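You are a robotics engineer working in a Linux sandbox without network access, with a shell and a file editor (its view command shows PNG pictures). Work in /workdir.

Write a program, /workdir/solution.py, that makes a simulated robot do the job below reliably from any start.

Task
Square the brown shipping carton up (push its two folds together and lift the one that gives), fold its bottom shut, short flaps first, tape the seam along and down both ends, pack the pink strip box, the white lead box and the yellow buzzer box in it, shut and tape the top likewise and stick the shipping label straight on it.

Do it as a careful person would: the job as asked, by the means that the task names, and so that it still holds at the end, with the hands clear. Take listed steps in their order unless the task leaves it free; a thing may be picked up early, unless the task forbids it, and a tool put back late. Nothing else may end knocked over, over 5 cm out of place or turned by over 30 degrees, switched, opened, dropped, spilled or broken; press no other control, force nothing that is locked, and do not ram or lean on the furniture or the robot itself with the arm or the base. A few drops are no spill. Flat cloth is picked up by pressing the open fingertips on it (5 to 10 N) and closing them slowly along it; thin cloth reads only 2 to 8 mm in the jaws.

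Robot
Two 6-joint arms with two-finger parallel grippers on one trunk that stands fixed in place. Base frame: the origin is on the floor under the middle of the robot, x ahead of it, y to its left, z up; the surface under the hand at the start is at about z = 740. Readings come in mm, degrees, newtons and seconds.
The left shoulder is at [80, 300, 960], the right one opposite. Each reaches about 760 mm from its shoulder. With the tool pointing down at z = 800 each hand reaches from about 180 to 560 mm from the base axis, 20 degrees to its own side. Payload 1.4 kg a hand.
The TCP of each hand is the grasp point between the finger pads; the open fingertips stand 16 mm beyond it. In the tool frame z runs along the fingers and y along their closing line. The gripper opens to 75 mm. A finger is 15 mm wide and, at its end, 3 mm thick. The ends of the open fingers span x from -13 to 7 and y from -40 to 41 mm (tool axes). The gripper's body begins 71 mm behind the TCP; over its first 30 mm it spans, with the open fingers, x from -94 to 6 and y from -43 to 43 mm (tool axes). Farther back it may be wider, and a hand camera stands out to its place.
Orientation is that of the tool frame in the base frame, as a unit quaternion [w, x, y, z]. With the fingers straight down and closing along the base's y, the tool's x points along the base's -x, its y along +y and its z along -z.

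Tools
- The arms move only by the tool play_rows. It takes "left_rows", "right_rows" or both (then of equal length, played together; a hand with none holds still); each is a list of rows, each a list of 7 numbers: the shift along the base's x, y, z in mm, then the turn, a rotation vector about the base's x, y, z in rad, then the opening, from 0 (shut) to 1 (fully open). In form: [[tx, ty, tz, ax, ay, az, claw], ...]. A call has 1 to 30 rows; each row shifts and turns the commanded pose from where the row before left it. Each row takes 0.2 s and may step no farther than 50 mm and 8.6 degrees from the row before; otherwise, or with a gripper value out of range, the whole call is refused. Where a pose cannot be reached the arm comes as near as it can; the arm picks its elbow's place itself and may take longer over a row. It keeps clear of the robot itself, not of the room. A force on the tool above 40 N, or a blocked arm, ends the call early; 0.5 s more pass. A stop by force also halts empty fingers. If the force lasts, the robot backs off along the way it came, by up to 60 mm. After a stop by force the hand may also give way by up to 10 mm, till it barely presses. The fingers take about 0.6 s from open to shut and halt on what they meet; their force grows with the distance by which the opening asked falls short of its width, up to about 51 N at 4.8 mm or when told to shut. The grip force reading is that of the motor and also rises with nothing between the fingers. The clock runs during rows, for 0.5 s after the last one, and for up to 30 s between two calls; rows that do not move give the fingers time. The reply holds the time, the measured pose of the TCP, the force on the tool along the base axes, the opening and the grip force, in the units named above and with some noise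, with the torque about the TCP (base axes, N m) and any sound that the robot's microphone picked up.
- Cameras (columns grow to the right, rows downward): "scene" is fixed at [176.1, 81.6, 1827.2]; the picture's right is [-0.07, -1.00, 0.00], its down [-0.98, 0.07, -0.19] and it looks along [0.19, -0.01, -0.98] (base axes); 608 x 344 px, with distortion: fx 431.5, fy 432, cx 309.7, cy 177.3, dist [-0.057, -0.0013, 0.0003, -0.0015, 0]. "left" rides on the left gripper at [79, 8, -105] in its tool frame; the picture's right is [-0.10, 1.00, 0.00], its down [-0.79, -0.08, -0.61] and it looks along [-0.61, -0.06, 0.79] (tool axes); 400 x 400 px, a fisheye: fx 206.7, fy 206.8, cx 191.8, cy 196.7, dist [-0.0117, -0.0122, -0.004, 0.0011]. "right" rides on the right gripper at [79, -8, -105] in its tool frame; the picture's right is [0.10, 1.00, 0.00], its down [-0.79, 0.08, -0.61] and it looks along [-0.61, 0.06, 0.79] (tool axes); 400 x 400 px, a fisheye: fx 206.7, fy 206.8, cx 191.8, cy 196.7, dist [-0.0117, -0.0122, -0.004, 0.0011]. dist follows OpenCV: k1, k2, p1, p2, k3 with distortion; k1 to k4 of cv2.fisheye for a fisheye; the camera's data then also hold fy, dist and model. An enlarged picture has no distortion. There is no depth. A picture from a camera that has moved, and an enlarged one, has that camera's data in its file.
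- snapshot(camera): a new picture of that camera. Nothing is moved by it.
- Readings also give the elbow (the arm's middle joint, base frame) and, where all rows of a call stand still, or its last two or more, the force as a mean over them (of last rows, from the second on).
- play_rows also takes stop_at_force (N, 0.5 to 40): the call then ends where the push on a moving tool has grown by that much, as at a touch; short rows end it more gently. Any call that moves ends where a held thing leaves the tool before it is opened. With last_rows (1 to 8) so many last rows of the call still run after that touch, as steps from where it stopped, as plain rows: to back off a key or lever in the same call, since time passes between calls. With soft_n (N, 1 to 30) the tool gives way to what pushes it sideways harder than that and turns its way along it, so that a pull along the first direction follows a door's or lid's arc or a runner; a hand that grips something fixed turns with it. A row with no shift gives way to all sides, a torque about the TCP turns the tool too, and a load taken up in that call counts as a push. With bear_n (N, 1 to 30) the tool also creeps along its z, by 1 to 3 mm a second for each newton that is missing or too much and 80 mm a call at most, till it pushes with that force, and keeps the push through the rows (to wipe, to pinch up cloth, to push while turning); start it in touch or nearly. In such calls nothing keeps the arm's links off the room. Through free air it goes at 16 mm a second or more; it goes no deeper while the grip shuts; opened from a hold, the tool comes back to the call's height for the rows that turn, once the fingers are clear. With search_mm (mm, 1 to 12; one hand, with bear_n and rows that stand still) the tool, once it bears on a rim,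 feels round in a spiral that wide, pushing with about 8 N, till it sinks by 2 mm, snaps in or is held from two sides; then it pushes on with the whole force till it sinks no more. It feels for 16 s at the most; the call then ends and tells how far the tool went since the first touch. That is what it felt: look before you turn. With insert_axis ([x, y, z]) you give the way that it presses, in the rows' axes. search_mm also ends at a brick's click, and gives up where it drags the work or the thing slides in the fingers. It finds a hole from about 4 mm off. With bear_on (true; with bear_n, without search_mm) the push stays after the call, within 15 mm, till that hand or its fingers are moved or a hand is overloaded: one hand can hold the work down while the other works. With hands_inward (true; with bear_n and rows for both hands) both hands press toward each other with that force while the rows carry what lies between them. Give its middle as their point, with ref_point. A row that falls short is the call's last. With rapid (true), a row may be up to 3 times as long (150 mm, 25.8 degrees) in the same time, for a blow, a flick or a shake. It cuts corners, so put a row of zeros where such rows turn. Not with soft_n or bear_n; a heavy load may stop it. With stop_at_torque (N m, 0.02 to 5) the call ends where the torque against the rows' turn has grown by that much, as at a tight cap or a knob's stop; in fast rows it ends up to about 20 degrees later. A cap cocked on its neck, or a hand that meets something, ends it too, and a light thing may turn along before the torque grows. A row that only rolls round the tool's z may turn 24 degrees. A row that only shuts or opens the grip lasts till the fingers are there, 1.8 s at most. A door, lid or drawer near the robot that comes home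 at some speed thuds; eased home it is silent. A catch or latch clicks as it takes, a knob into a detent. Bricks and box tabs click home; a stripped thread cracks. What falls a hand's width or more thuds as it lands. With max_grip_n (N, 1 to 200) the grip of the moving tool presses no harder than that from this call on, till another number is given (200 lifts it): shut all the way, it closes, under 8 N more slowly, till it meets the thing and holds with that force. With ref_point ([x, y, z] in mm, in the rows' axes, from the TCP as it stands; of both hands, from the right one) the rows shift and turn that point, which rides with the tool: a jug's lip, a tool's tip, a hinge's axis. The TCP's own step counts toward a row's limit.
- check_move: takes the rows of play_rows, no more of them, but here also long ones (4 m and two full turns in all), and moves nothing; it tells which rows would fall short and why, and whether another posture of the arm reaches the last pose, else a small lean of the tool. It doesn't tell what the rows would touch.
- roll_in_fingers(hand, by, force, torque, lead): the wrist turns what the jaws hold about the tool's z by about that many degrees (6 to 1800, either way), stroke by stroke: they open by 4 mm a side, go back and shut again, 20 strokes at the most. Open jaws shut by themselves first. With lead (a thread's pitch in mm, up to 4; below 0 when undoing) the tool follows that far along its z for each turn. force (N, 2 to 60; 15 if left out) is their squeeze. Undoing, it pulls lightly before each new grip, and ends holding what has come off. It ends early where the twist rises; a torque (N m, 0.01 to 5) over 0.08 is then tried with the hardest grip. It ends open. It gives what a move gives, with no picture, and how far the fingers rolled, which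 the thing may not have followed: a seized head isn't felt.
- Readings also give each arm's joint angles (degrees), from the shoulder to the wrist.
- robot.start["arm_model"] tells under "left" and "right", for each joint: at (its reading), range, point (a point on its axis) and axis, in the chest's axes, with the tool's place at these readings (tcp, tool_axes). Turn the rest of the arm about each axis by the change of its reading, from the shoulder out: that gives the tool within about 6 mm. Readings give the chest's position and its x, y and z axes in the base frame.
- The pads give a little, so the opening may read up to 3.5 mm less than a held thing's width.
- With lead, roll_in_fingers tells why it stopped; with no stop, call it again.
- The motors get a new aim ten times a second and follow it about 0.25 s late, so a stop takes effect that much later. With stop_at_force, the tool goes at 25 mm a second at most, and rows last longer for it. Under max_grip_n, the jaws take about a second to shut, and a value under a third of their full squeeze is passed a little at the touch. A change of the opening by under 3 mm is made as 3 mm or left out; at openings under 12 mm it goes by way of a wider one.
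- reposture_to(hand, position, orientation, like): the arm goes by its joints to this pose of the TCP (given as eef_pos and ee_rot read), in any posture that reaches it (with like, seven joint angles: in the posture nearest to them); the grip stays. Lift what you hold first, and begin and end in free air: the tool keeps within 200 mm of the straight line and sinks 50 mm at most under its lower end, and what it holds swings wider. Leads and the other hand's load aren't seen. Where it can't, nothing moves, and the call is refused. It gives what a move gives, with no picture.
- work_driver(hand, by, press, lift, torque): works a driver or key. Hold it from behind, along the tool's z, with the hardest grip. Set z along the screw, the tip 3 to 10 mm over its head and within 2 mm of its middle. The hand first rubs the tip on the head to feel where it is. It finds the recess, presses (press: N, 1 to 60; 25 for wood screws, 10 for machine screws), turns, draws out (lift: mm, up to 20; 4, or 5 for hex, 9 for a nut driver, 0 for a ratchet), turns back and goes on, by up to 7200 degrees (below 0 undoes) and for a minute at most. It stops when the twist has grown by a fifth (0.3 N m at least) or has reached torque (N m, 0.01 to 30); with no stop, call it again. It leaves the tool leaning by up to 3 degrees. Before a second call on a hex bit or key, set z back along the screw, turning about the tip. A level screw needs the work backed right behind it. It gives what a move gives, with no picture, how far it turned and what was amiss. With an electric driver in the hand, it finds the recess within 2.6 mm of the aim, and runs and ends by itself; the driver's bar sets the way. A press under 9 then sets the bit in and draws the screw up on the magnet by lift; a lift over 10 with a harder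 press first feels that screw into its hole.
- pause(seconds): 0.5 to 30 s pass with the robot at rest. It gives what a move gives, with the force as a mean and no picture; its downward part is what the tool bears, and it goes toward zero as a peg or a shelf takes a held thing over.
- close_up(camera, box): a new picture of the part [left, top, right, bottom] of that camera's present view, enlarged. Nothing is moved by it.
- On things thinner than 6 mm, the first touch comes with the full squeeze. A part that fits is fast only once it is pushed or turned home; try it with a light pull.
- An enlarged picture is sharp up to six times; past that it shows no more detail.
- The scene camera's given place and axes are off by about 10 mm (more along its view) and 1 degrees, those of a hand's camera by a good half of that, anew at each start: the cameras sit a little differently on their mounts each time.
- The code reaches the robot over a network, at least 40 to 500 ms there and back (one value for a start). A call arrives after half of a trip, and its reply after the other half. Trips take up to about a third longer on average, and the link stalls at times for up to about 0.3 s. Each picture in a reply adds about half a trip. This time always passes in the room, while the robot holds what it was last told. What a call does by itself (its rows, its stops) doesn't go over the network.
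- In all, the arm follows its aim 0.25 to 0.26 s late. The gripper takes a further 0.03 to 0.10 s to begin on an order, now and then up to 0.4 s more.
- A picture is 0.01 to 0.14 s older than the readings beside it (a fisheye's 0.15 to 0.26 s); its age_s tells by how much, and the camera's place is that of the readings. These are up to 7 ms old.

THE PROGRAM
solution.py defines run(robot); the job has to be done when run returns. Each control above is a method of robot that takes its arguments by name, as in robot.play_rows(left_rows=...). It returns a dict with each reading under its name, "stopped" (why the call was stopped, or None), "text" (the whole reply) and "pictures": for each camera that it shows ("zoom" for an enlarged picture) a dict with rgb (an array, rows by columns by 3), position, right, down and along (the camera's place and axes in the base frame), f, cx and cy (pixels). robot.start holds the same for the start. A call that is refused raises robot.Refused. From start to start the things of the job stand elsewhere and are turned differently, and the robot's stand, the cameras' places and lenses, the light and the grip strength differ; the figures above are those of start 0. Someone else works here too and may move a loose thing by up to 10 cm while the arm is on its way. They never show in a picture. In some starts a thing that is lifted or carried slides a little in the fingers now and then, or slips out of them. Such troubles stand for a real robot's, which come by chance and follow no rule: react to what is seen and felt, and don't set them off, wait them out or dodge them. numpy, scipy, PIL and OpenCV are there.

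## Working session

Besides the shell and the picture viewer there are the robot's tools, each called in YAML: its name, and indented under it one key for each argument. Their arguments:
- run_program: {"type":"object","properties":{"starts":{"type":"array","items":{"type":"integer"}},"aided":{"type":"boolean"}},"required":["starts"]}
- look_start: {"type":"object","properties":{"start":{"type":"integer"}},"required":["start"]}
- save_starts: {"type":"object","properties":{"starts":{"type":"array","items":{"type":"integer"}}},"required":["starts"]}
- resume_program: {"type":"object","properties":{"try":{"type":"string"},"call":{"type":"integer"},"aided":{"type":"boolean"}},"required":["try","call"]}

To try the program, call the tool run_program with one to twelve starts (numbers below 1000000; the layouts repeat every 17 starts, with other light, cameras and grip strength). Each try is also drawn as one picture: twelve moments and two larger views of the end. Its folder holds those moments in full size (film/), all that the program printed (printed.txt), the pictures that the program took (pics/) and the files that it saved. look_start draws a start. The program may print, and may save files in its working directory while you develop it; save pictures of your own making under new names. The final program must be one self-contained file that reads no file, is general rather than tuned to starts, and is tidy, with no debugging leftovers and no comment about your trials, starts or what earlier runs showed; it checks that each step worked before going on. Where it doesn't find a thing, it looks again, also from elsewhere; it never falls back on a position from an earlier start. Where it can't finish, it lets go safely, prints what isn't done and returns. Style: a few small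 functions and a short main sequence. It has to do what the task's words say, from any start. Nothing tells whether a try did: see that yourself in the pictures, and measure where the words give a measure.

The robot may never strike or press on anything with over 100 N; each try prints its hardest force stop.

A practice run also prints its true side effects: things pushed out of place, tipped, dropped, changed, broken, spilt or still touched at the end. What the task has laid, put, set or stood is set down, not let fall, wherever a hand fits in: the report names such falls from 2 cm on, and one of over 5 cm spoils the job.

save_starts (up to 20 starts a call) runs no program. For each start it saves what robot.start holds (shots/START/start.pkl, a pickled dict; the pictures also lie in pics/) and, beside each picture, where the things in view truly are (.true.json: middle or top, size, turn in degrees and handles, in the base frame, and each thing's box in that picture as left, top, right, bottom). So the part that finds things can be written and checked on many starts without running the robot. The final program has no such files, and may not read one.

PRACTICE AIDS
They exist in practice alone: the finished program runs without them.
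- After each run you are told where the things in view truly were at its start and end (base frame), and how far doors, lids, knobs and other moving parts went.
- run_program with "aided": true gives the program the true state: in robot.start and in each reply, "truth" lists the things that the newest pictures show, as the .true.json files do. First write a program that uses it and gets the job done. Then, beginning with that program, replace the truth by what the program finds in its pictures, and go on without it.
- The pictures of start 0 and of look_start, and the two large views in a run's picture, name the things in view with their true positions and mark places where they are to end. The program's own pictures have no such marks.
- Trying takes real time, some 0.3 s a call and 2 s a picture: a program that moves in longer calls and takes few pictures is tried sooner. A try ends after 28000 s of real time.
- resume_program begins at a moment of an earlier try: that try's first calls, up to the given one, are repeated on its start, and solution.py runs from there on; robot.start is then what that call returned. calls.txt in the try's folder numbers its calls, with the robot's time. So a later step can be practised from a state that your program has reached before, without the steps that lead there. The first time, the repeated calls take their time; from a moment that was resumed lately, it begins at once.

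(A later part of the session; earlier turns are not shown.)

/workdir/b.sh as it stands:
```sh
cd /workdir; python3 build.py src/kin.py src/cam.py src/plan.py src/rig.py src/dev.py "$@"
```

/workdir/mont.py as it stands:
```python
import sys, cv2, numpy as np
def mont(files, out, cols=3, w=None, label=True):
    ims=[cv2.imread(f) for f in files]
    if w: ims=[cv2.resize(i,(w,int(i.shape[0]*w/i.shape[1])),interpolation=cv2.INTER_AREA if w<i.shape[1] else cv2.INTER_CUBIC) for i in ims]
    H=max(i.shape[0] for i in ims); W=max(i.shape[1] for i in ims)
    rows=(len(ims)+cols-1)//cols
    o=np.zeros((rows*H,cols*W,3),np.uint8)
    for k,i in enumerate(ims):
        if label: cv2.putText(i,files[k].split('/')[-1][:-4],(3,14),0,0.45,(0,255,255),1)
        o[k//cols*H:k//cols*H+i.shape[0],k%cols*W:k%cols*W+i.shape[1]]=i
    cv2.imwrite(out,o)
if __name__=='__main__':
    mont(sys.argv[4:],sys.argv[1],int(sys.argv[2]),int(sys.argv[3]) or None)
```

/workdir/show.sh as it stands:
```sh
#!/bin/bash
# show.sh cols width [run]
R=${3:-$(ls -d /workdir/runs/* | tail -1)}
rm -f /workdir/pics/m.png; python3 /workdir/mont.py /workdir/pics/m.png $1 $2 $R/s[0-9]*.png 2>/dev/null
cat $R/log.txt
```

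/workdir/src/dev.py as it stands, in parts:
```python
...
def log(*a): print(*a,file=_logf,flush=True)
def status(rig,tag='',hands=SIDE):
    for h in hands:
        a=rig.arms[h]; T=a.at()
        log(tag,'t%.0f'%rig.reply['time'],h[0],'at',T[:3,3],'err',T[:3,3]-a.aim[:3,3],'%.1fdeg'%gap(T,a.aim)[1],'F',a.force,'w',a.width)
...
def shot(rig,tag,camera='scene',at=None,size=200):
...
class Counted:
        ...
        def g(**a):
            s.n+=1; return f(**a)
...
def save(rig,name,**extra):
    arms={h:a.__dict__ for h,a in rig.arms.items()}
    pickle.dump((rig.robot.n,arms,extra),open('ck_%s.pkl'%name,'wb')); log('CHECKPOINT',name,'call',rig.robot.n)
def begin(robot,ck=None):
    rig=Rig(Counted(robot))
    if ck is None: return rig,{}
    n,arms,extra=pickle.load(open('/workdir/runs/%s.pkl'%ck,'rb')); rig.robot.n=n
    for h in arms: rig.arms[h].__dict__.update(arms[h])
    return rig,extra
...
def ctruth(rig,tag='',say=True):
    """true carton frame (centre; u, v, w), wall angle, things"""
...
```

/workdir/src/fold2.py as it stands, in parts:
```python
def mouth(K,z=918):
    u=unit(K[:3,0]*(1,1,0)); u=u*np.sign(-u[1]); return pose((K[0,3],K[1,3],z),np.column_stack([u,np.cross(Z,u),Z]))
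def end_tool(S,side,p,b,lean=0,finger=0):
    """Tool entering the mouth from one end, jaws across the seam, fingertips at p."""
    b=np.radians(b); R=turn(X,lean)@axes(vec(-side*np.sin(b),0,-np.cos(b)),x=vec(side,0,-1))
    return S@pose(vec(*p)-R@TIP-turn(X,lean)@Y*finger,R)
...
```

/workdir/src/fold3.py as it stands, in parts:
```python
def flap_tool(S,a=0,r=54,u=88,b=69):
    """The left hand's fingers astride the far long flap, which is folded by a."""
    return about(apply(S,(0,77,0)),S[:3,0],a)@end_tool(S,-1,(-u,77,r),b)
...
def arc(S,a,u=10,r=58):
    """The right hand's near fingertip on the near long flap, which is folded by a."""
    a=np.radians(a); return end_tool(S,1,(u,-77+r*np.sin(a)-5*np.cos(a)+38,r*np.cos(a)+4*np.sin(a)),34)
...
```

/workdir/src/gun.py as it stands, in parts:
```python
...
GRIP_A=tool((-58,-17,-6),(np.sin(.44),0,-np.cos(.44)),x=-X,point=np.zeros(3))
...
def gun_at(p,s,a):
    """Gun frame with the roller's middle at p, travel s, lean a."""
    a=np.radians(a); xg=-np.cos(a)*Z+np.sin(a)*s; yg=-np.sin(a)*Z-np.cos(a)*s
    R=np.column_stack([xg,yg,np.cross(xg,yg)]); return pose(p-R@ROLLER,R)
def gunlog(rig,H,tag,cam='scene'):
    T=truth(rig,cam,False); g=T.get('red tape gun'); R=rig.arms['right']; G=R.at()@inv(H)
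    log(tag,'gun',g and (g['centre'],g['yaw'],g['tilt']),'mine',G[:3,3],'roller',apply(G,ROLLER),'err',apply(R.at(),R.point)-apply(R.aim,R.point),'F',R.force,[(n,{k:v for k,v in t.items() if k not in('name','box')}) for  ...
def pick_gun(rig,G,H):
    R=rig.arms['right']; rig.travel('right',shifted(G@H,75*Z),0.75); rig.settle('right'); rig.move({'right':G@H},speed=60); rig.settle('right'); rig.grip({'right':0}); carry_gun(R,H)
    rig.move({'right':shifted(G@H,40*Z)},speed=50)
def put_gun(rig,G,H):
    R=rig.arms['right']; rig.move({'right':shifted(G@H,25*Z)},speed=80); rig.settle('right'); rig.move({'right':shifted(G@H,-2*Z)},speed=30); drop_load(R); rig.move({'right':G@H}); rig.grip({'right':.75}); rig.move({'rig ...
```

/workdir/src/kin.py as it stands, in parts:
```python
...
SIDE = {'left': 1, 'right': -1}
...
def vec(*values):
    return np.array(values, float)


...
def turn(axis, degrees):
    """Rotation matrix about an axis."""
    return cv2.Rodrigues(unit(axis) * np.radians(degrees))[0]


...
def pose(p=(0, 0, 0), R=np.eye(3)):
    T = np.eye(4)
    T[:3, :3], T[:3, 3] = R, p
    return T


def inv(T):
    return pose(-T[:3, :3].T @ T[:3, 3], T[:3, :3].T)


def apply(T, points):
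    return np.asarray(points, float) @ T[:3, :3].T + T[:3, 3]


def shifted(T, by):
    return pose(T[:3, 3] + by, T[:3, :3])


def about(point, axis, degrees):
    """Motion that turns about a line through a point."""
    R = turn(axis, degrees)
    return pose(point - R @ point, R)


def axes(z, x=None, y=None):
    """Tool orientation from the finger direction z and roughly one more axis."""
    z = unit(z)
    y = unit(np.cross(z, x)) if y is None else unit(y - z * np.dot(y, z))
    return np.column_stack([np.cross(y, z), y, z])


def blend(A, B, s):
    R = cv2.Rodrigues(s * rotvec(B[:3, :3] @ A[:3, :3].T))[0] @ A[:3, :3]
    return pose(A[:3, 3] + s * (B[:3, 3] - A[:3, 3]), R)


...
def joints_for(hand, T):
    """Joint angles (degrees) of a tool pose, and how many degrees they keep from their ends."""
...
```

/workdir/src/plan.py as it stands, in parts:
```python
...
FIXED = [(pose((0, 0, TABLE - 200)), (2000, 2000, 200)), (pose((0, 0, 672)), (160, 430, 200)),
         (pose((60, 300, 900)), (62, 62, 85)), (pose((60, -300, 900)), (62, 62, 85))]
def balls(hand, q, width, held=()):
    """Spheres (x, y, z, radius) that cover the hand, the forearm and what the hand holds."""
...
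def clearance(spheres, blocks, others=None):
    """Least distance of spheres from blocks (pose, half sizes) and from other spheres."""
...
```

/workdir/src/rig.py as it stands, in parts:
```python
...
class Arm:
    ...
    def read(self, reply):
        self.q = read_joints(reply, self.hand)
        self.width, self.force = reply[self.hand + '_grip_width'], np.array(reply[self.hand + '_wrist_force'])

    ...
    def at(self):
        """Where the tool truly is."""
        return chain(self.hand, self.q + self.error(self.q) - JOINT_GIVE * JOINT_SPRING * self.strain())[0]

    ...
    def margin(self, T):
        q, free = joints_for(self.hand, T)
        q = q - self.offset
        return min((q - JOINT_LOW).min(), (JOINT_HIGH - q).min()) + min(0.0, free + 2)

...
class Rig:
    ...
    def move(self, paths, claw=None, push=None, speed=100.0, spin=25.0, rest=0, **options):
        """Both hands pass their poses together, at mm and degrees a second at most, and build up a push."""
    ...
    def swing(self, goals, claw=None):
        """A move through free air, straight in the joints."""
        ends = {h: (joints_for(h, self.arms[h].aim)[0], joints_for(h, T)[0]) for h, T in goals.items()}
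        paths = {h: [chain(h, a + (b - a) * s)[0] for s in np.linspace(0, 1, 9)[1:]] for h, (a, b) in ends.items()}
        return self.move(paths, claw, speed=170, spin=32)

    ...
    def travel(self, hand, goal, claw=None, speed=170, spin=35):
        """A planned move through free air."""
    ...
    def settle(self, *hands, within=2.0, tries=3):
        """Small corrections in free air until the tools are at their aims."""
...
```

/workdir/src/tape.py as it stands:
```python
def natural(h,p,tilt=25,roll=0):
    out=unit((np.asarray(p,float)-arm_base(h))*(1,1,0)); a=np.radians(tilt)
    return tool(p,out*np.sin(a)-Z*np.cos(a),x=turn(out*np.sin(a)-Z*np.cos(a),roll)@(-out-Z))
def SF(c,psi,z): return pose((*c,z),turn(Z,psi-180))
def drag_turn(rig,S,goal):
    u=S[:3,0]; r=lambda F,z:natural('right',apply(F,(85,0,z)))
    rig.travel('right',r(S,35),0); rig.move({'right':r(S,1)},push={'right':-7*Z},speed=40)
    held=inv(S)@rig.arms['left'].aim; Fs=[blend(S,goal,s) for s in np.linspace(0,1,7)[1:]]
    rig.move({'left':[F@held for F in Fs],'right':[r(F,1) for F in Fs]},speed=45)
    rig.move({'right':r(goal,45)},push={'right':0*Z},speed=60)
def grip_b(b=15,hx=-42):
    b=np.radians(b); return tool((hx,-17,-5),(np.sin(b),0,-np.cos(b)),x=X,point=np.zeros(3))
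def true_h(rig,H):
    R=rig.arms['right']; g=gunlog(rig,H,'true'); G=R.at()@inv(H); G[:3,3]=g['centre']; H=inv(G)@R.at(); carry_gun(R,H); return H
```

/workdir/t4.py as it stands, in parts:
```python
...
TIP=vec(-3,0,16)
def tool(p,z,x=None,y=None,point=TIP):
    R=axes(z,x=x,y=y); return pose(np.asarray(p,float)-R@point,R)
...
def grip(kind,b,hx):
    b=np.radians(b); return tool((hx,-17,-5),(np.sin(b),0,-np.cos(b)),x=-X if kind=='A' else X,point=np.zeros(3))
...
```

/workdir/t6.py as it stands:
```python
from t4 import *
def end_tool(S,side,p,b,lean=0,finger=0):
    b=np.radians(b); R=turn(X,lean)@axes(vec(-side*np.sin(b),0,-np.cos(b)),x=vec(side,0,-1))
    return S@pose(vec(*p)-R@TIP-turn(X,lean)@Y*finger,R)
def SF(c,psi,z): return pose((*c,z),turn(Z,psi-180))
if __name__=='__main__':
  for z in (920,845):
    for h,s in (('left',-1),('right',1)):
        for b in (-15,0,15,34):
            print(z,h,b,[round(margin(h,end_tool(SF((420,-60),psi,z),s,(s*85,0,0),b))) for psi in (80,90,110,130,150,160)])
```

View /workdir/pics/m.png

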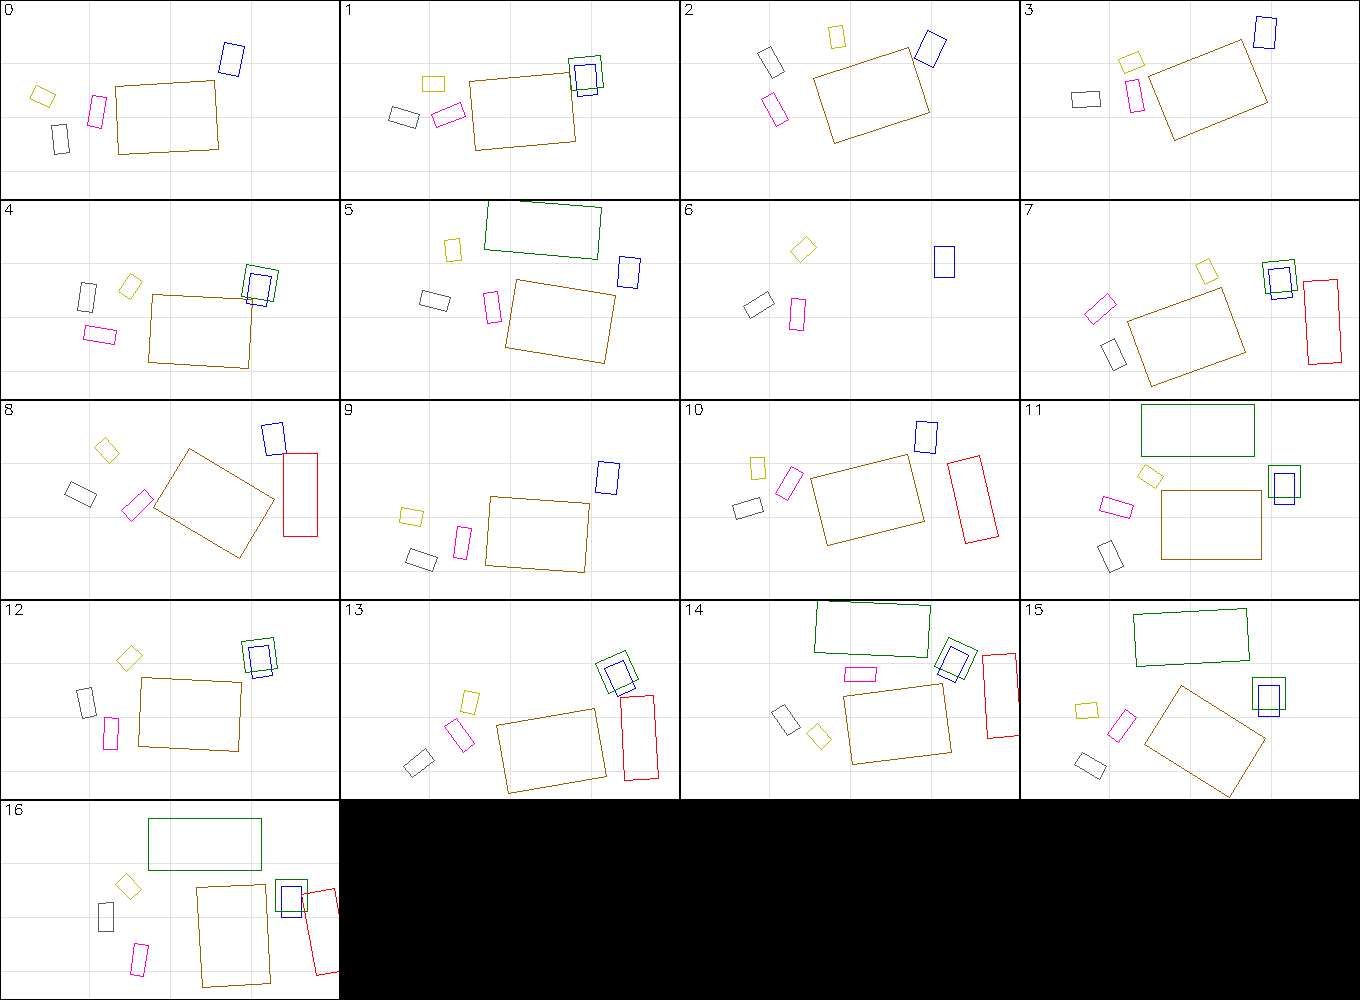

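```bash
cd /workdir && cat >> src/tape.py <<'E'
def aimed(p,az,tilt,roll=0):
    d=turn(Z,az)@vec(np.sin(np.radians(tilt)),0,-np.cos(np.radians(tilt))); return tool(p,d,x=turn(d,roll)@-Z)
def heard(rig): return [l for l in rig.reply['text'].split('\n') if 'hear' in l]
def mid_turn(rig,S,H,by=52,at=10,a=18):
    L,R=rig.arms['left'],rig.arms['right']; u=S[:3,0]
    rig.move({'right':gun_at(apply(S,(at,0,13)),-u,a)@H},push={'right':-6*Z},speed=30)
    rig.move({'left':[shifted(L.aim,25*Z-10*u),shifted(L.aim,45*Z-40*u)]},push={'left':0*Z}); ctruth(rig,'left off')
    l=lambda F,w,z:aimed(apply(F,(-92,w,z)),-75,35)
    rig.move({'left':[l(S,100,40),l(S,100,-25)]},{'left':0}); rig.settle('left'); rig.move({'left':l(S,82,-25)},speed=40)
    pivot=apply(S,(at,0,0)); Fs=[about(pivot,Z,k)@S for k in np.linspace(0,by,9)[1:]]
    rig.move({'left':[l(F,80,-25) for F in Fs],'right':[gun_at(apply(F,(at,0,13)),-F[:3,0],a)@H for F in Fs]},push={'left':[-3*F[:3,1] for F in Fs]},speed=40,spin=15)
    gunlog(rig,H,'turned'); status(rig,'turned'); F=Fs[-1]
    rig.move({'left':[l(F,105,-20),l(F,170,50)]},push={'left':0*Z}); return F
def finish(rig,S,H):
    L,R=rig.arms['left'],rig.arms['right']; u=S[:3,0]; t=lambda uu,h,a:gun_at(apply(S,(uu,0,h)),-u,a)@H
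    rig.move({'right':[t(-40,13,0),t(-98,13,-25)]},speed=30); gunlog(rig,H,'end'); ctruth(rig)
    l=lambda w,z:aimed(apply(S,(45,w,z)),-100,55,-60)
    rig.move({'left':[l(130,50),l(50,35)]}); rig.move({'left':l(50,0)},push={'left':-10*Z},speed=40); status(rig,'hold'); shot(rig,'hold',at=(380,0,900),size=220)
    A=np.radians([20,45,70,90])
    rig.move({'right':[t(-112-13*np.sin(a),13*np.cos(a),g) for a,g in zip(A,(-33,-42,-50,-55))]},push={'right':[f*(u*np.sin(a)-Z*np.cos(a)) for a,f in zip(A,(5,4,4,4))]},speed=20); gunlog(rig,H,'edge'); ctruth(rig)
    rig.move({'right':t(-125,-62,-55)},speed=25); gunlog(rig,H,'down'); ctruth(rig); shot(rig,'down',at=(380,0,900),size=220)
    rig.move({'right':t(-135,-62,-28)},spin=12); gunlog(rig,H,'tilt'); ctruth(rig)
    rig.move({'right':t(-160,-75,-25)},push={'right':0*Z},speed=30); gunlog(rig,H,'pull'); ctruth(rig)
    rig.move({'left':[l(55,35),l(170,60)]},push={'left':0*Z})
E
cat > src/e27.py <<'E'
def run(robot):
    rig,ex=begin(robot,'070_start0/ck_half'); S,H=ex['S'],ex['H']; L,R=rig.arms['left'],rig.arms['right']
    F=mid_turn(rig,S,H); K,th,T=ctruth(rig,'after'); S=mouth(K); log('plan',F[:3,3],F[:3,0],'roller in S',apply(inv(S),apply(R.at(),R.point))); shot(rig,'turned',at=(380,0,900),size=220)
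    finish(rig,S,H)
    rig.swing({'left':natural('left',(330,380,900))})
    rig.move({'right':shifted(R.aim,130*Z)})
    G2=pose((375,-400,769),turn(Z,58)); rig.travel('right',shifted(G2@H,70*Z)); put_gun(rig,G2,H); g=gunlog(rig,H,'put','right'); G2=pose(g['centre'],turn(Z,g['yaw'])); rig.blocks['gun']=(G2,(160,70,32))
    K,th,T=ctruth(rig); S=mouth(K); rig.travel('left',end_tool(S,-1,(-140,0,25),25),1); shot(rig,'left','left'); shot(rig,'end',at=(380,0,900),size=220); save(rig,'taped',S=S,G=G2)
E
./b.sh src/fold2.py src/fold3.py src/gun.py src/tape.py src/e27.py
```

```text
(no output)
```

resume_program:
  try: "070_start0"
  call: 213
  aided: true

```text
start 0: the program ran to its end; ended at 343 s after 53 calls; force stops 0; side effects: none; picture: runs/074_start0/film.png
truly, at the start (base frame, mm): pink strip box middle [420.0, 270.0, 758.0], turned 171.0 degrees; brown shipping carton inside top [348.0, 84.0, 818.0], turned -87.0 degrees; white lead box middle [317.0, 406.0, 759.0], turned -175.0 degrees; yellow buzzer box middle [477.0, 471.0, 757.0], turned 65.0 degrees; shipping label middle [613.0, -229.0, 815.0], turned -101.0 degrees; brown shipping carton back bottom flap middle [311.0, -68.0, 751.0], turned to 0.0 degrees (shut 90.0, open 0.0); brown shipping carton front bottom flap middle [303.0, 81.0, 742.0], turned to 0.0 degrees (shut 90.0, open 0.0); brown shipping carton left bottom flap middle [306.0, 117.0, 748.0], turned to 0.0 degrees (shut 90.0, open 0.0); brown shipping carton back wall middle [400.0, -64.0, 751.0], turned to 178.0 degrees (shut 90.0, open 0.0); brown shipping carton left wall middle [390.0, 121.0, 748.0], turned to 2.0 degrees (shut 90.0, open 0.0); brown shipping carton back top flap middle [489.0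, -59.0, 751.0], turned to 0.0 degrees (shut 90.0, open 0.0); brown shipping carton front top flap middle [481.0, 91.0, 742.0], turned to 0.0 degrees (shut 90.0, open 0.0); brown shipping carton left top flap middle [475.0, 126.0, 748.0], turned to 0.0 degrees (shut 90.0, open 0.0)
truly, at the end (base frame, mm): brown shipping carton middle [271.0, -105.0, 866.0], turned -52.0 degrees; pink strip box middle [420.0, 270.0, 758.0], turned 171.0 degrees; brown shipping carton inside top [332.0, -58.0, 911.0], turned -52.0 degrees; white lead box middle [317.0, 406.0, 759.0], turned -175.0 degrees; yellow buzzer box middle [477.0, 471.0, 757.0], turned 65.0 degrees; shipping label middle [613.0, -229.0, 815.0], turned -101.0 degrees; brown shipping carton left bottom flap middle [288.0, -3.0, 913.0], turned to 90.0 degrees (shut 90.0, open 0.0); brown shipping carton left wall middle [266.0, 28.0, 866.0], turned to 87.4 degrees (shut 90.0, open 0.0); red tape gun middle [387.0, -400.0, 769.0], turned 58.0 degrees; brown shipping carton front bottom flap middle [302.0, -82.0, 917.0], turned to 90.3 degrees (shut 90.0, open 0.0); brown shipping carton back bottom flap middle [367.0, -40.0, 917.0], turned to 90.3 degrees (shut 90.0, open 0.0); brown shipping carton left top flap middle [265.0, 28.0, 782.0], turned to -1.1 degrees (shut 90.0, open 0.0); brown shipping carton back wall middle [397.0, -16.0, 866.0], turned to 92.6 degrees (shut 90.0, open 0.0); brown shipping carton right bottom flap middle [380.0, -118.0, 913.0], turned to 90.0 degrees (shut 90.0, open 0.0); brown shipping carton front top flap middle [272.0, -105.0, 778.0], turned to 0.9 degrees (shut 90.0, open 0.0); brown shipping carton back top flap middle [396.0, -17.0, 778.0], turned to 1.0 degrees (shut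 90.0, open 0.0)
truly, parts that move: brown shipping carton back bottom flap turns from 90 (shut) to 0 (open) degrees: 0 at the start, 0 to 90.3 on the way, 90.3 at the end; brown shipping carton front bottom flap turns from 90 (shut) to 0 (open) degrees: 0 at the start, 0 to 90.3 on the way, 90.3 at the end; brown shipping carton left bottom flap turns from 90 (shut) to 0 (open) degrees: 0 at the start, 0 to 90 on the way, 90 at the end; brown shipping carton back wall turns from 90 (shut) to 0 (open) degrees: 178 at the start, 92.6 to 178 on the way, 92.6 at the end; brown shipping carton left wall turns from 90 (shut) to 0 (open) degrees: 2 at the start, 2 to 87.4 on the way, 87.4 at the end; brown shipping carton back top flap turns from 90 (shut) to 0 (open) degrees: 0 at the start, 0 to 1 on the way, 1 at the end; brown shipping carton front top flap turns from 90 (shut) to 0 (open) degrees: 0 at the start, -0.9 to 3.8 on the way, 0.9 at the end; brown shipping carton left top flap turns from 90 (shut) to 0 (open) degrees: 0 at the start, -1.2 to 0 on the way, -1.1 at the end
```

```bash
cd /workdir && ./show.sh 3 450 | cut -c1-220
```

```text
   left off th=87 bB=90 fB=90 lB=90 lT=-1 rB=90 | c [394.  -41.3 866.3] yaw -83.3 uz -0.00 v [-0.  0. -1.] 
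turned gun ([475.0, -103.0, 1050.0], 147.0, 91) mine [ 473.3  -97.5 1051.6] roller [395.1 -49.1 932.8] err [0.1 2.2 1.8] F [-3.9  0.1  3. ] [] []
turned t278 l at [343.3  75.6 902.1] err [-3.4 -5.9 -2.2] 2.0deg F [ 4.8 -0.3  0.4] w 0.0
turned t278 r at [ 462.5  -98.9 1083.2] err [-0.1  1.4  1.6] 0.3deg F [-3.9  0.1  3. ] w 21.8
   after th=87 bB=90 fB=90 lB=90 lT=-1 rB=90 | c [333.  -62.  866.3] yaw -52.5 uz -0.00 v [-0.  0. -1.] 
plan [386.5 -46.  918. ] [ 0.9 -0.5  0. ] roller in S [27.1 56.9 14.5]
end gun ([262.0, 22.0, 1080.0], -51.0, 91) mine [ 264.6   28.3 1082.9] roller [274.2  17.1 933.4] err [0.8 1.3 2.4] F [ 0.2 -3.   1.1] [] ['heard: rip, rip']
    th=87 bB=90 fB=90 fT=1 lB=90 lT=-1 rB=90 | c [328.8 -58.4 870.1] yaw -52.4 uz 0.04 v [ 0.03 -0.03 -1.  ] 
hold t296 l at [399.  -51.3 931.7] err [-0.9  1.8  5.8] 2.1deg F [ 1.7  3.9 17. ] w 0.0
hold t296 r at [ 242.6   46.5 1100. ] err [-0.1  1.5  2.1] 0.9deg F [-0.3 -3.4  2.5] w 21.8
edge gun ([215.0, 81.0, 1040.0], -53.0, 91) mine [ 215.6   87.6 1045. ] roller [268.5   0.4 934.7] err [ 11.6 -36.9  16.7] F [ 0.5 -4.9 -1.4] [] []
    th=87 bB=90 fB=90 fT=3 lB=90 lT=-1 rB=90 | c [331.5 -62.5 866.3] yaw -52.2 uz -0.00 v [ 0.  0. -1.] 
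down gun ([213.0, 83.0, 1010.0], -53.0, 90) mine [ 214.1   88.6 1012.8] roller [279.7 -14.  924.9] err [ 22.7 -51.2  68.9] F [ 0.   1.4 10.2] [] ['heard: rip']
    th=87 bB=90 fB=90 fT=3 lB=90 lT=-1 rB=90 | c [331.5 -62.5 866.3] yaw -52.2 uz -0.00 v [ 0.  0. -1.] 
tilt gun ([256.0, 29.0, 1061.0], -51.0, 94) mine [ 257.8   36.  1063.1] roller [298.2  -8.4 925.4] err [ 47.3 -53.6  69.4] F [-1.1  0.3 12.9] [] ['heard: rip']
    th=87 bB=90 fB=90 fT=3 lB=90 lT=-1 rB=90 | c [331.5 -62.5 866.3] yaw -52.2 uz -0.00 v [ 0.  0. -1.] 
pull gun ([224.0, 76.0, 994.0], -43.0, 94) mine [ 226.6   82.1 1000.7] roller [236.8  74.6 851. ] err [1.2 9.5 8. ] F [-0.1  1.3 -3.2] [] ['heard: rip, snap']
    th=87 bB=90 fB=90 fT=3 lB=90 lT=-1 rB=90 | c [331.5 -62.5 866.3] yaw -52.2 uz -0.00 v [ 0.  0. -1.] 
UNREACHABLE left [495.2  19.9 985.9] (array([-18.5,  66.4,  13.8,  87.9, -54.1,  15.5]), np.float64(-12.973171715882128))
UNREACHABLE left [498.8  51.6 986.3] (array([-15.7,  64.8,  13.8,  88.5, -49.9,  14.2]), np.float64(-3.6995607354575206))
put gun ([387.0, -400.0, 769.0], 58.0, 0) mine [ 377.6 -400.1  844.7] roller [ 496.2 -307.7  846.4] err [ 2.5 -0.1  0.7] F [ 0.2 -0.3 -1.7] [] []
    th=87 bB=90 fB=90 lB=90 lT=-1 rB=90 | c [334.2 -60.6 866.3] yaw -52.3 uz 0.00 v [ 0.  0. -1.] 
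CHECKPOINT taped call 266
```

View /workdir/pics/m.png

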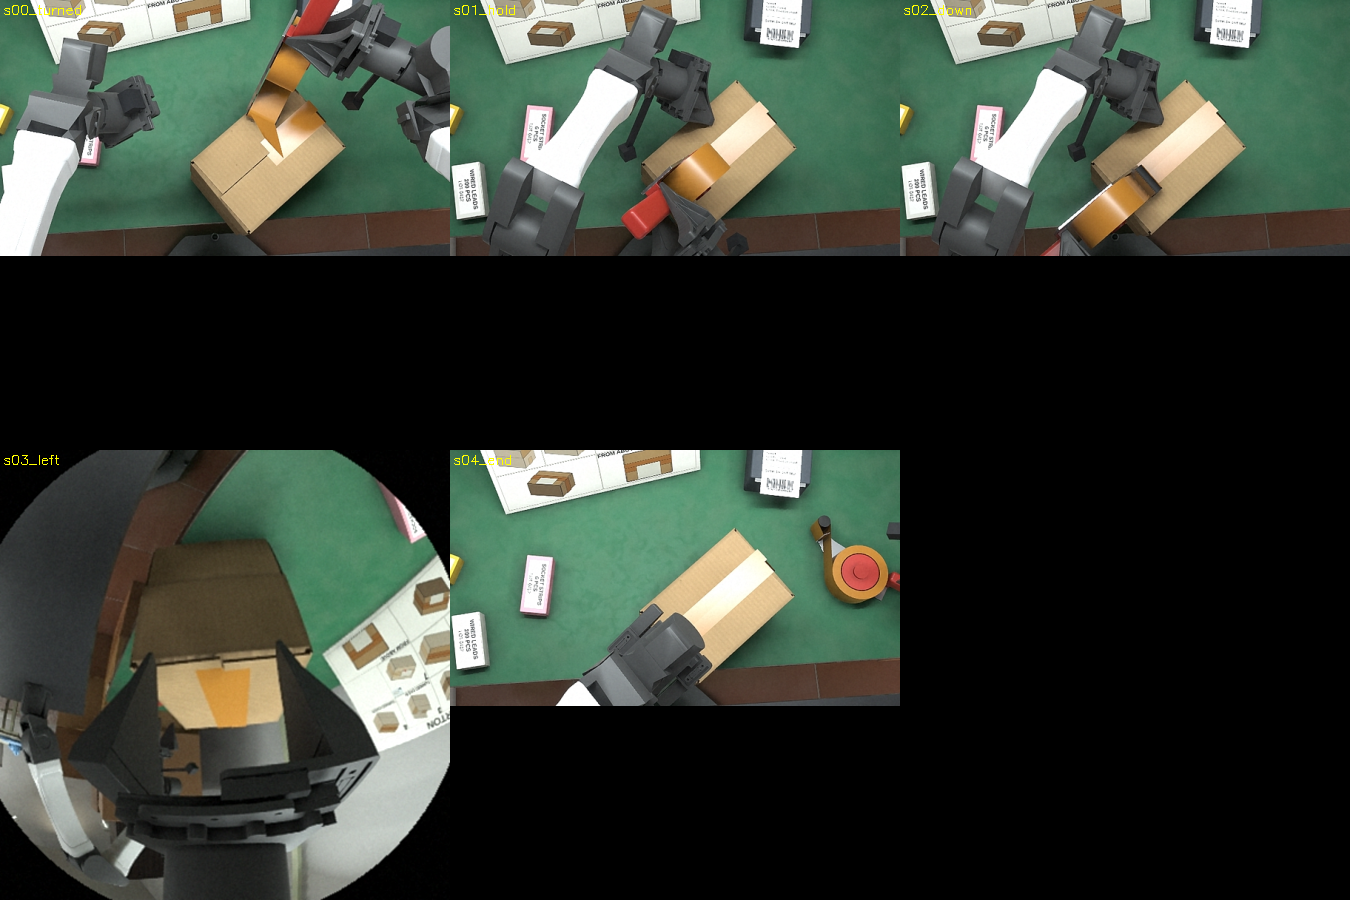

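```bash
cd /workdir && cat > t7.py <<'E'
from t6 import *
exec(open('src/fold3.py').read())
def apart(a,b): return (np.linalg.norm(a[:,None,:3]-b[:,:3],axis=2)-a[:,3:]-b[:,3]).min()
FL=pose(R=turn(Z,180))
def flipped(S,p,b):
    b=np.radians(b); R=axes(vec(-np.sin(b),0,-np.cos(b)),x=vec(-1,0,1)); return S@pose(vec(*p)-R@TIP,R)
for z in (918,843):
  for c in ((420,-45),(400,-60),(380,-80)):
    print(z,c)
    for a in (55,69,78): print('  left',a,[round(margin('left',flap_tool(SF(c,psi,z),a))) for psi in (90,105,120,130,140,150)],[round(clearance(balls('left',joints_for('left',flap_tool(SF(c,psi,z),a))[0],4),FIXED[1:])) for psi in (90,105,120,130,140,150)])
    for b in (0,10,20): print('  right',b,[round(min(margin('right',flipped(SF(c,psi,z),p,b)) for p in ((10,-60,95),(10,0,0)))) for psi in (90,105,120,130,140,150)],round(apart(balls('right',joints_for('right',flipped(SF(c,140,z),(10,0,14),b))[0],75),balls('left',joints_for('left',flap_tool(SF(c,140,z),69))[0],4))))
E
python3 t7.py
```

```text
918 (420, -45)
  left 55 [35, 26, 20, 20, 24, 31] [128, 84, 59, 61, 78, 91]
  left 69 [26, 16, 14, 15, 20, 28] [103, 61, 43, 50, 66, 63]
  left 78 [11, 2, 0, 2, 7, 15] [95, 53, 37, 45, 42, 39]
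  right 0 [-6, -4, -5, -7, -9, -12] 67
  right 10 [-2, 2, -4, -9, -15, -28] 90
  right 20 [1, 7, -4, -12, -23, -44] 92
918 (400, -60)
  left 55 [34, 23, 19, 20, 25, 32] [114, 75, 54, 63, 83, 75]
  left 69 [23, 15, 14, 16, 22, 27] [89, 52, 42, 54, 63, 62]
  left 78 [9, 1, -1, 3, 9, 18] [81, 44, 37, 42, 39, 39]
  right 0 [-6, -1, -2, -3, -5, -7] 67
  right 10 [-2, 4, -1, -5, -10, -15] 90
  right 20 [2, 8, -1, -8, -16, -26] 92
918 (380, -80)
  left 55 [32, 22, 19, 22, 28, 28] [102, 69, 57, 73, 85, 61]
  left 69 [21, 14, 14, 18, 24, 22] [78, 47, 47, 63, 62, 57]
  left 78 [7, 0, 0, 4, 11, 20] [70, 39, 43, 39, 39, 39]
  right 0 [-5, 0, 0, -1, -2, -3] 67
  right 10 [0, 5, 0, -3, -6, -10] 90
  right 20 [4, 8, 0, -6, -12, -19] 92
843 (420, -45)
  left 55 [28, 13, 6, 7, 13, 23] [118, 72, 45, 39, 33, 26]
  left 69 [6, -8, -13, -10, -3, 9] [89, 36, 4, -2, 0, -9]
  left 78 [-7, -20, -24, -21, -13, -2] [74, 20, -18, -30, -29, -29]
  right 0 [-6, 12, 13, 12, 11, 9] 67
  right 10 [-2, 16, 14, 10, 6, 1] 90
  right 20 [1, 21, 14, 7, 0, -9] 92
843 (400, -60)
  left 55 [24, 10, 5, 7, 15, 27] [104, 60, 40, 35, 25, 21]
  left 69 [2, -10, -14, -9, -1, 13] [71, 22, -2, -2, -11, -13]
  left 78 [-10, -22, -24, -20, -11, 1] [56, 4, -29, -30, -35, -36]
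  right 0 [-6, 12, 15, 15, 14, 12] 67
  right 10 [-2, 17, 16, 13, 9, 5] 90
  right 20 [2, 22, 16, 10, 3, -4] 92
843 (380, -80)
  left 55 [20, 8, 6, 9, 18, 28] [91, 52, 37, 26, 21, 20]
  left 69 [-1, -11, -12, -7, 3, 19] [55, 10, -3, -11, -13, -13]
  left 78 [-13, -23, -23, -17, -7, 6] [39, -11, -30, -34, -36, -36]
  right 0 [-5, 14, 17, 17, 16, 15] 67
  right 10 [0, 19, 17, 14, 11, 8] 90
  right 20 [4, 24, 17, 11, 6, 0] 92
```

```bash
cd /workdir && python3 - <<'E'
import re
s=open('src/tape.py').read()
s=s[:s.index('def mid_turn')]
s=re.sub(r'def drag_turn.*?(?=def grip_b)','',s,flags=re.S)
s+='''def front2(rig,S,at=80):
    L,R=rig.arms['left'],rig.arms['right']; t=lambda *p:end_tool(S,1,p,34)
    rig.travel('right',shifted(arc(S,-14,at),40*Z),1); rig.move({'right':arc(S,-14,at)}); rig.settle('right')
    rig.move({'right':[arc(S,a,at,55) for a in (0,15,30,45)]+[t(at,0,30)]},speed=35); rig.settle('right'); ctruth(rig,'front')
    rig.move({'right':t(at,0,14)},{'right':68/75},{'right':-3*Z},speed=30); ctruth(rig,'cover')
    rig.grip({'left':16/75}); rig.move({'left':[flap_tool(S,70,58,112),flap_tool(S,70,62,150)]},speed=40); K,th,T=ctruth(rig,'out'); S=mouth(K)
    rig.move({'right':t(at,0,3)},push={'right':-6*Z},speed=30); K,th,T=ctruth(rig,'shut'); status(rig,'shut',['right']); return mouth(K)
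def cover(rig,h,S):
    s=-SIDE[h]; t=lambda *p:end_tool(S,s,p,34)
    rig.travel(h,t(s*85,0,35),1); rig.settle(h); rig.move({h:t(s*85,0,3)},push={h:-6*Z},speed=30)
def lift(rig,h,by=45): rig.move({h:shifted(rig.arms[h].aim,by*Z)},push={h:0*Z})
def swivel(rig,h,S,by):
    s=-SIDE[h]; o='left' if h=='right' else 'right'; held=inv(S)@rig.arms[o].aim
    t=lambda F,w,z:aimed(apply(F,(s*92,-s*w,z)),-75 if h=='left' else 50,35 if h=='left' else 25)
    rig.travel(h,t(S,115,30),0); rig.move({h:t(S,110,-22)}); rig.settle(h); rig.move({h:t(S,88,-22)},speed=50)
    pivot=apply(S,(-s*112,0,0)); Fs=[about(pivot,Z,k)@S for k in np.linspace(0,by,5)[1:]]
    rig.move({h:[t(F,86,-22) for F in Fs],o:[F@held for F in Fs]},push={h:[2.5*s*F[:3,1] for F in Fs]},speed=45,spin=15); F=Fs[-1]
    rig.move({h:[t(F,108,-18),t(F,112,40)]},push={h:0*Z})
    K,th,T=ctruth(rig,'swivel'); log('plan',F[:3,3],np.degrees(np.arctan2(F[1,0],F[0,0])),'holder in S',apply(inv(mouth(K)),apply(rig.arms[o].at(),TIP))); return mouth(K)
def fetch_gun(rig,G,H):
    pick_gun(rig,G,GRIP_A)
    G2=pose((375,-400,769),turn(Z,58)); rig.move({'right':[shifted(blend(G,G2,s)@GRIP_A,40*Z) for s in (.25,.5,.75,1)]}); put_gun(rig,G2,GRIP_A); g=gunlog(rig,GRIP_A,'put','right')
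    G2=pose(g['centre'],turn(Z,g['yaw'])); rig.blocks['gun']=(G2,(160,70,32))
    pick_gun(rig,G2,H); del rig.blocks['gun']; gunlog(rig,H,'B','right'); rig.move({'right':shifted(rig.arms['right'].aim,100*Z)})
def stroke(rig,S,H,F=5):
    L,R=rig.arms['left'],rig.arms['right']; u=S[:3,0]; t=lambda uu,h,a:gun_at(apply(S,(uu,0,h)),-u,a)@H
    def go(tag,P,f,**k):
        rig.move({'right':P},push={'right':f},**k); log(tag,'roller',apply(inv(S),apply(R.at(),R.point)),'F',R.force,heard(rig))
    rig.move({'right':t(140,-52,25)}); rig.settle('right')
    go('touch',t(126,-52,25),-F*u,speed=25); go('up',t(126,-16,25),-F*u,speed=25); ctruth(rig)
    go('corner',[t(130,-10,25),t(130,16,24),t(108,22,22)],0*u,speed=40)
    go('top',[t(104,14,22),t(5,14,18)],[-F*Z,-F*Z],speed=35); ctruth(rig)
    l=lambda uu,w,z:aimed(apply(S,(uu,w,z)),-100,55,-60)
    rig.move({'left':[shifted(L.aim,30*Z),shifted(L.aim,45*Z+60*S[:3,1]),l(-20,190,60)]},push={'left':0*Z}); ctruth(rig,'left off')
    go('end',[t(-40,14,0),t(-96,14,-25)],-F*Z,speed=35); ctruth(rig)
    rig.move({'left':[l(40,130,50),l(40,50,35)]}); rig.move({'left':l(40,50,0)},push={'left':-10*Z},speed=40); status(rig,'hold',['left']); save(rig,'hold',S=S,H=H)
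    finish(rig,S,H,F)
def finish(rig,S,H,F=5):
    L,R=rig.arms['left'],rig.arms['right']; u=S[:3,0]; t=lambda uu,h,a:gun_at(apply(S,(uu,0,h)),-u,a)@H
    def go(tag,P,f,**k):
        rig.move({'right':P},push={'right':f},**k); log(tag,'roller',apply(inv(S),apply(R.at(),R.point)),'F',R.force,heard(rig))
    l=lambda uu,w,z:aimed(apply(S,(uu,w,z)),-100,55,-60)
    go('corner',[t(-104,20,-30),t(-134,18,-48),t(-136,-16,-55)],0*u,speed=40)
    go('touch',t(-126,-18,-55),F*u,speed=25); ctruth(rig); go('down',t(-126,-58,-55),F*u,speed=25); ctruth(rig); shot(rig,'down',at=(380,0,900),size=220)
    go('tilt',t(-132,-58,-28),0.6*F*u,spin=14); go('pull',t(-160,-72,-25),0*u,speed=30); ctruth(rig)
    rig.move({'left':[l(40,55,35),l(-20,190,60)]},push={'left':0*Z})
'''
open('src/tape.py','w').write(s)
E
cat > src/e28.py <<'E'
def run(robot):
    rig,ex=begin(robot,'066_start0/ck_rolled'); S=ex['S']; L,R=rig.arms['left'],rig.arms['right']
    S=front2(rig,S); psi=lambda S:np.degrees(np.arctan2(-S[1,0],-S[0,0]))
    S=swivel(rig,'left',S,(142-psi(S))/2); cover(rig,'left',S); lift(rig,'right'); S=swivel(rig,'right',S,142-psi(S)); shot(rig,'turned',at=(400,-50,900),size=220); save(rig,'turned',S=S)
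    H=grip_b(); fetch_gun(rig,pose((542,-391,769),turn(Z,-10)),H); K,th,T=ctruth(rig); S=mouth(K)
    rig.travel('right',gun_at(apply(S,(155,0,-45)),-S[:3,0],25)@H); rig.settle('right'); H=true_h(rig,H); save(rig,'ready',S=S,H=H)
    stroke(rig,S,H)
    rig.travel('left',natural('left',(330,380,900)))
    rig.move({'right':shifted(R.aim,130*Z)})
    G2=pose((375,-400,769),turn(Z,58)); rig.travel('right',shifted(G2@H,70*Z)); put_gun(rig,G2,H); g=gunlog(rig,H,'put','right'); G2=pose(g['centre'],turn(Z,g['yaw'])); rig.blocks['gun']=(G2,(160,70,32))
    K,th,T=ctruth(rig); S=mouth(K); rig.travel('left',end_tool(S,-1,(-140,0,25),25),1); shot(rig,'left','left'); shot(rig,'end',at=(380,0,900),size=220); save(rig,'taped',S=S,G=G2)
E
./b.sh src/fold2.py src/fold3.py src/gun.py src/tape.py src/e28.py
```

```text
(no output)
```

resume_program:
  try: "066_start0"
  call: 127
  aided: true

```text
start 0: the program ran to its end; ended at 354 s after 121 calls; force stops 0; side effects: none; picture: runs/075_start0/film.png
truly, at the start (base frame, mm): pink strip box middle [420.0, 270.0, 758.0], turned 171.0 degrees; brown shipping carton inside top [348.0, 84.0, 818.0], turned -87.0 degrees; white lead box middle [317.0, 406.0, 759.0], turned -175.0 degrees; yellow buzzer box middle [477.0, 471.0, 757.0], turned 65.0 degrees; shipping label middle [613.0, -229.0, 815.0], turned -101.0 degrees; brown shipping carton back bottom flap middle [311.0, -68.0, 751.0], turned to 0.0 degrees (shut 90.0, open 0.0); brown shipping carton front bottom flap middle [303.0, 81.0, 742.0], turned to 0.0 degrees (shut 90.0, open 0.0); brown shipping carton left bottom flap middle [306.0, 117.0, 748.0], turned to 0.0 degrees (shut 90.0, open 0.0); brown shipping carton back wall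 middle [400.0, -64.0, 751.0], turned to 178.0 degrees (shut 90.0, open 0.0); brown shipping carton left wall middle [390.0, 121.0, 748.0], turned to 2.0 degrees (shut 90.0, open 0.0); brown shipping carton back top flap middle [489.0, -59.0, 751.0], turned to 0.0 degrees (shut 90.0, open 0.0); brown shipping carton front top flap middle [481.0, 91.0, 742.0], turned to 0.0 degrees (shut 90.0, open 0.0); brown shipping carton left top flap middle [475.0, 126.0, 748.0], turned to 0.0 degrees (shut 90.0, open 0.0)
truly, at the end (base frame, mm): brown shipping carton middle [608.0, 236.0, 896.0], turned -79.0 degrees; pink strip box middle [410.0, 269.0, 758.0], turned 173.0 degrees; white lead box middle [317.0, 406.0, 759.0], turned -175.0 degrees; yellow buzzer box middle [477.0, 471.0, 757.0], turned 65.0 degrees; shipping label middle [613.0, -229.0, 815.0], turned -101.0 degrees; red tape gun middle [381.0, -403.0, 769.0], turned 58.0 degrees; brown shipping carton left wall middle [588.0, 346.0, 819.0], turned to 89.3 degrees (shut 90.0, open 0.0); brown shipping carton left top flap middle [504.0, 329.0, 818.0], turned to 0.4 degrees (shut 90.0, open 0.0); brown shipping carton front bottom flap middle [695.0, 253.0, 895.0], turned to 1.4 degrees (shut 90.0, open 0.0); brown shipping carton front top flap middle [521.0, 220.0, 894.0], turned to 1.5 degrees (shut 90.0, open 0.0); brown shipping carton back bottom flap middle [690.0, 250.0, 764.0], turned to 33.4 degrees (shut 90.0, open 0.0); brown shipping carton back top flap middle [522.0, 218.0, 742.0], turned to 1.0 degrees (shut 90.0, open 0.0); brown shipping carton right wall middle [629.0, 126.0, 819.0], turned to 89.3 degrees (shut 90.0, open 0.0); brown shipping carton right top flap middle [546.0, 111.0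, 818.0], turned to 1.1 degrees (shut 90.0, open 0.0); leaflet middle [815.0, 171.0, 873.0], turned -79.0 degrees; label feeder middle [638.0, -234.0, 777.0], turned -101.0 degrees
truly, parts that move: brown shipping carton back bottom flap turns from 90 (shut) to 0 (open) degrees: 0 at the start, 0 to 69.2 on the way, 33.4 at the end; brown shipping carton front bottom flap turns from 90 (shut) to 0 (open) degrees: 0 at the start, -4.8 to 10.2 on the way, 1.4 at the end; brown shipping carton left bottom flap turns from 90 (shut) to 0 (open) degrees: 0 at the start, 0 to 88.2 on the way, 84.1 at the end; brown shipping carton back wall turns from 90 (shut) to 0 (open) degrees: 178 at the start, 89.4 to 178 on the way, 90.7 at the end; brown shipping carton left wall turns from 90 (shut) to 0 (open) degrees: 2 at the start, 2 to 90.6 on the way, 89.3 at the end; brown shipping carton back top flap turns from 90 (shut) to 0 (open) degrees: 0 at the start, -0.8 to 8.9 on the way, 1 at the end; brown shipping carton front top flap turns from 90 (shut) to 0 (open) degrees: 0 at the start, -0.8 to 6.8 on the way, 1.5 at the end; brown shipping carton left top flap turns from 90 (shut) to 0 (open) degrees: 0 at the start, -1.3 to 0.4 on the way, 0.4 at the end
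```

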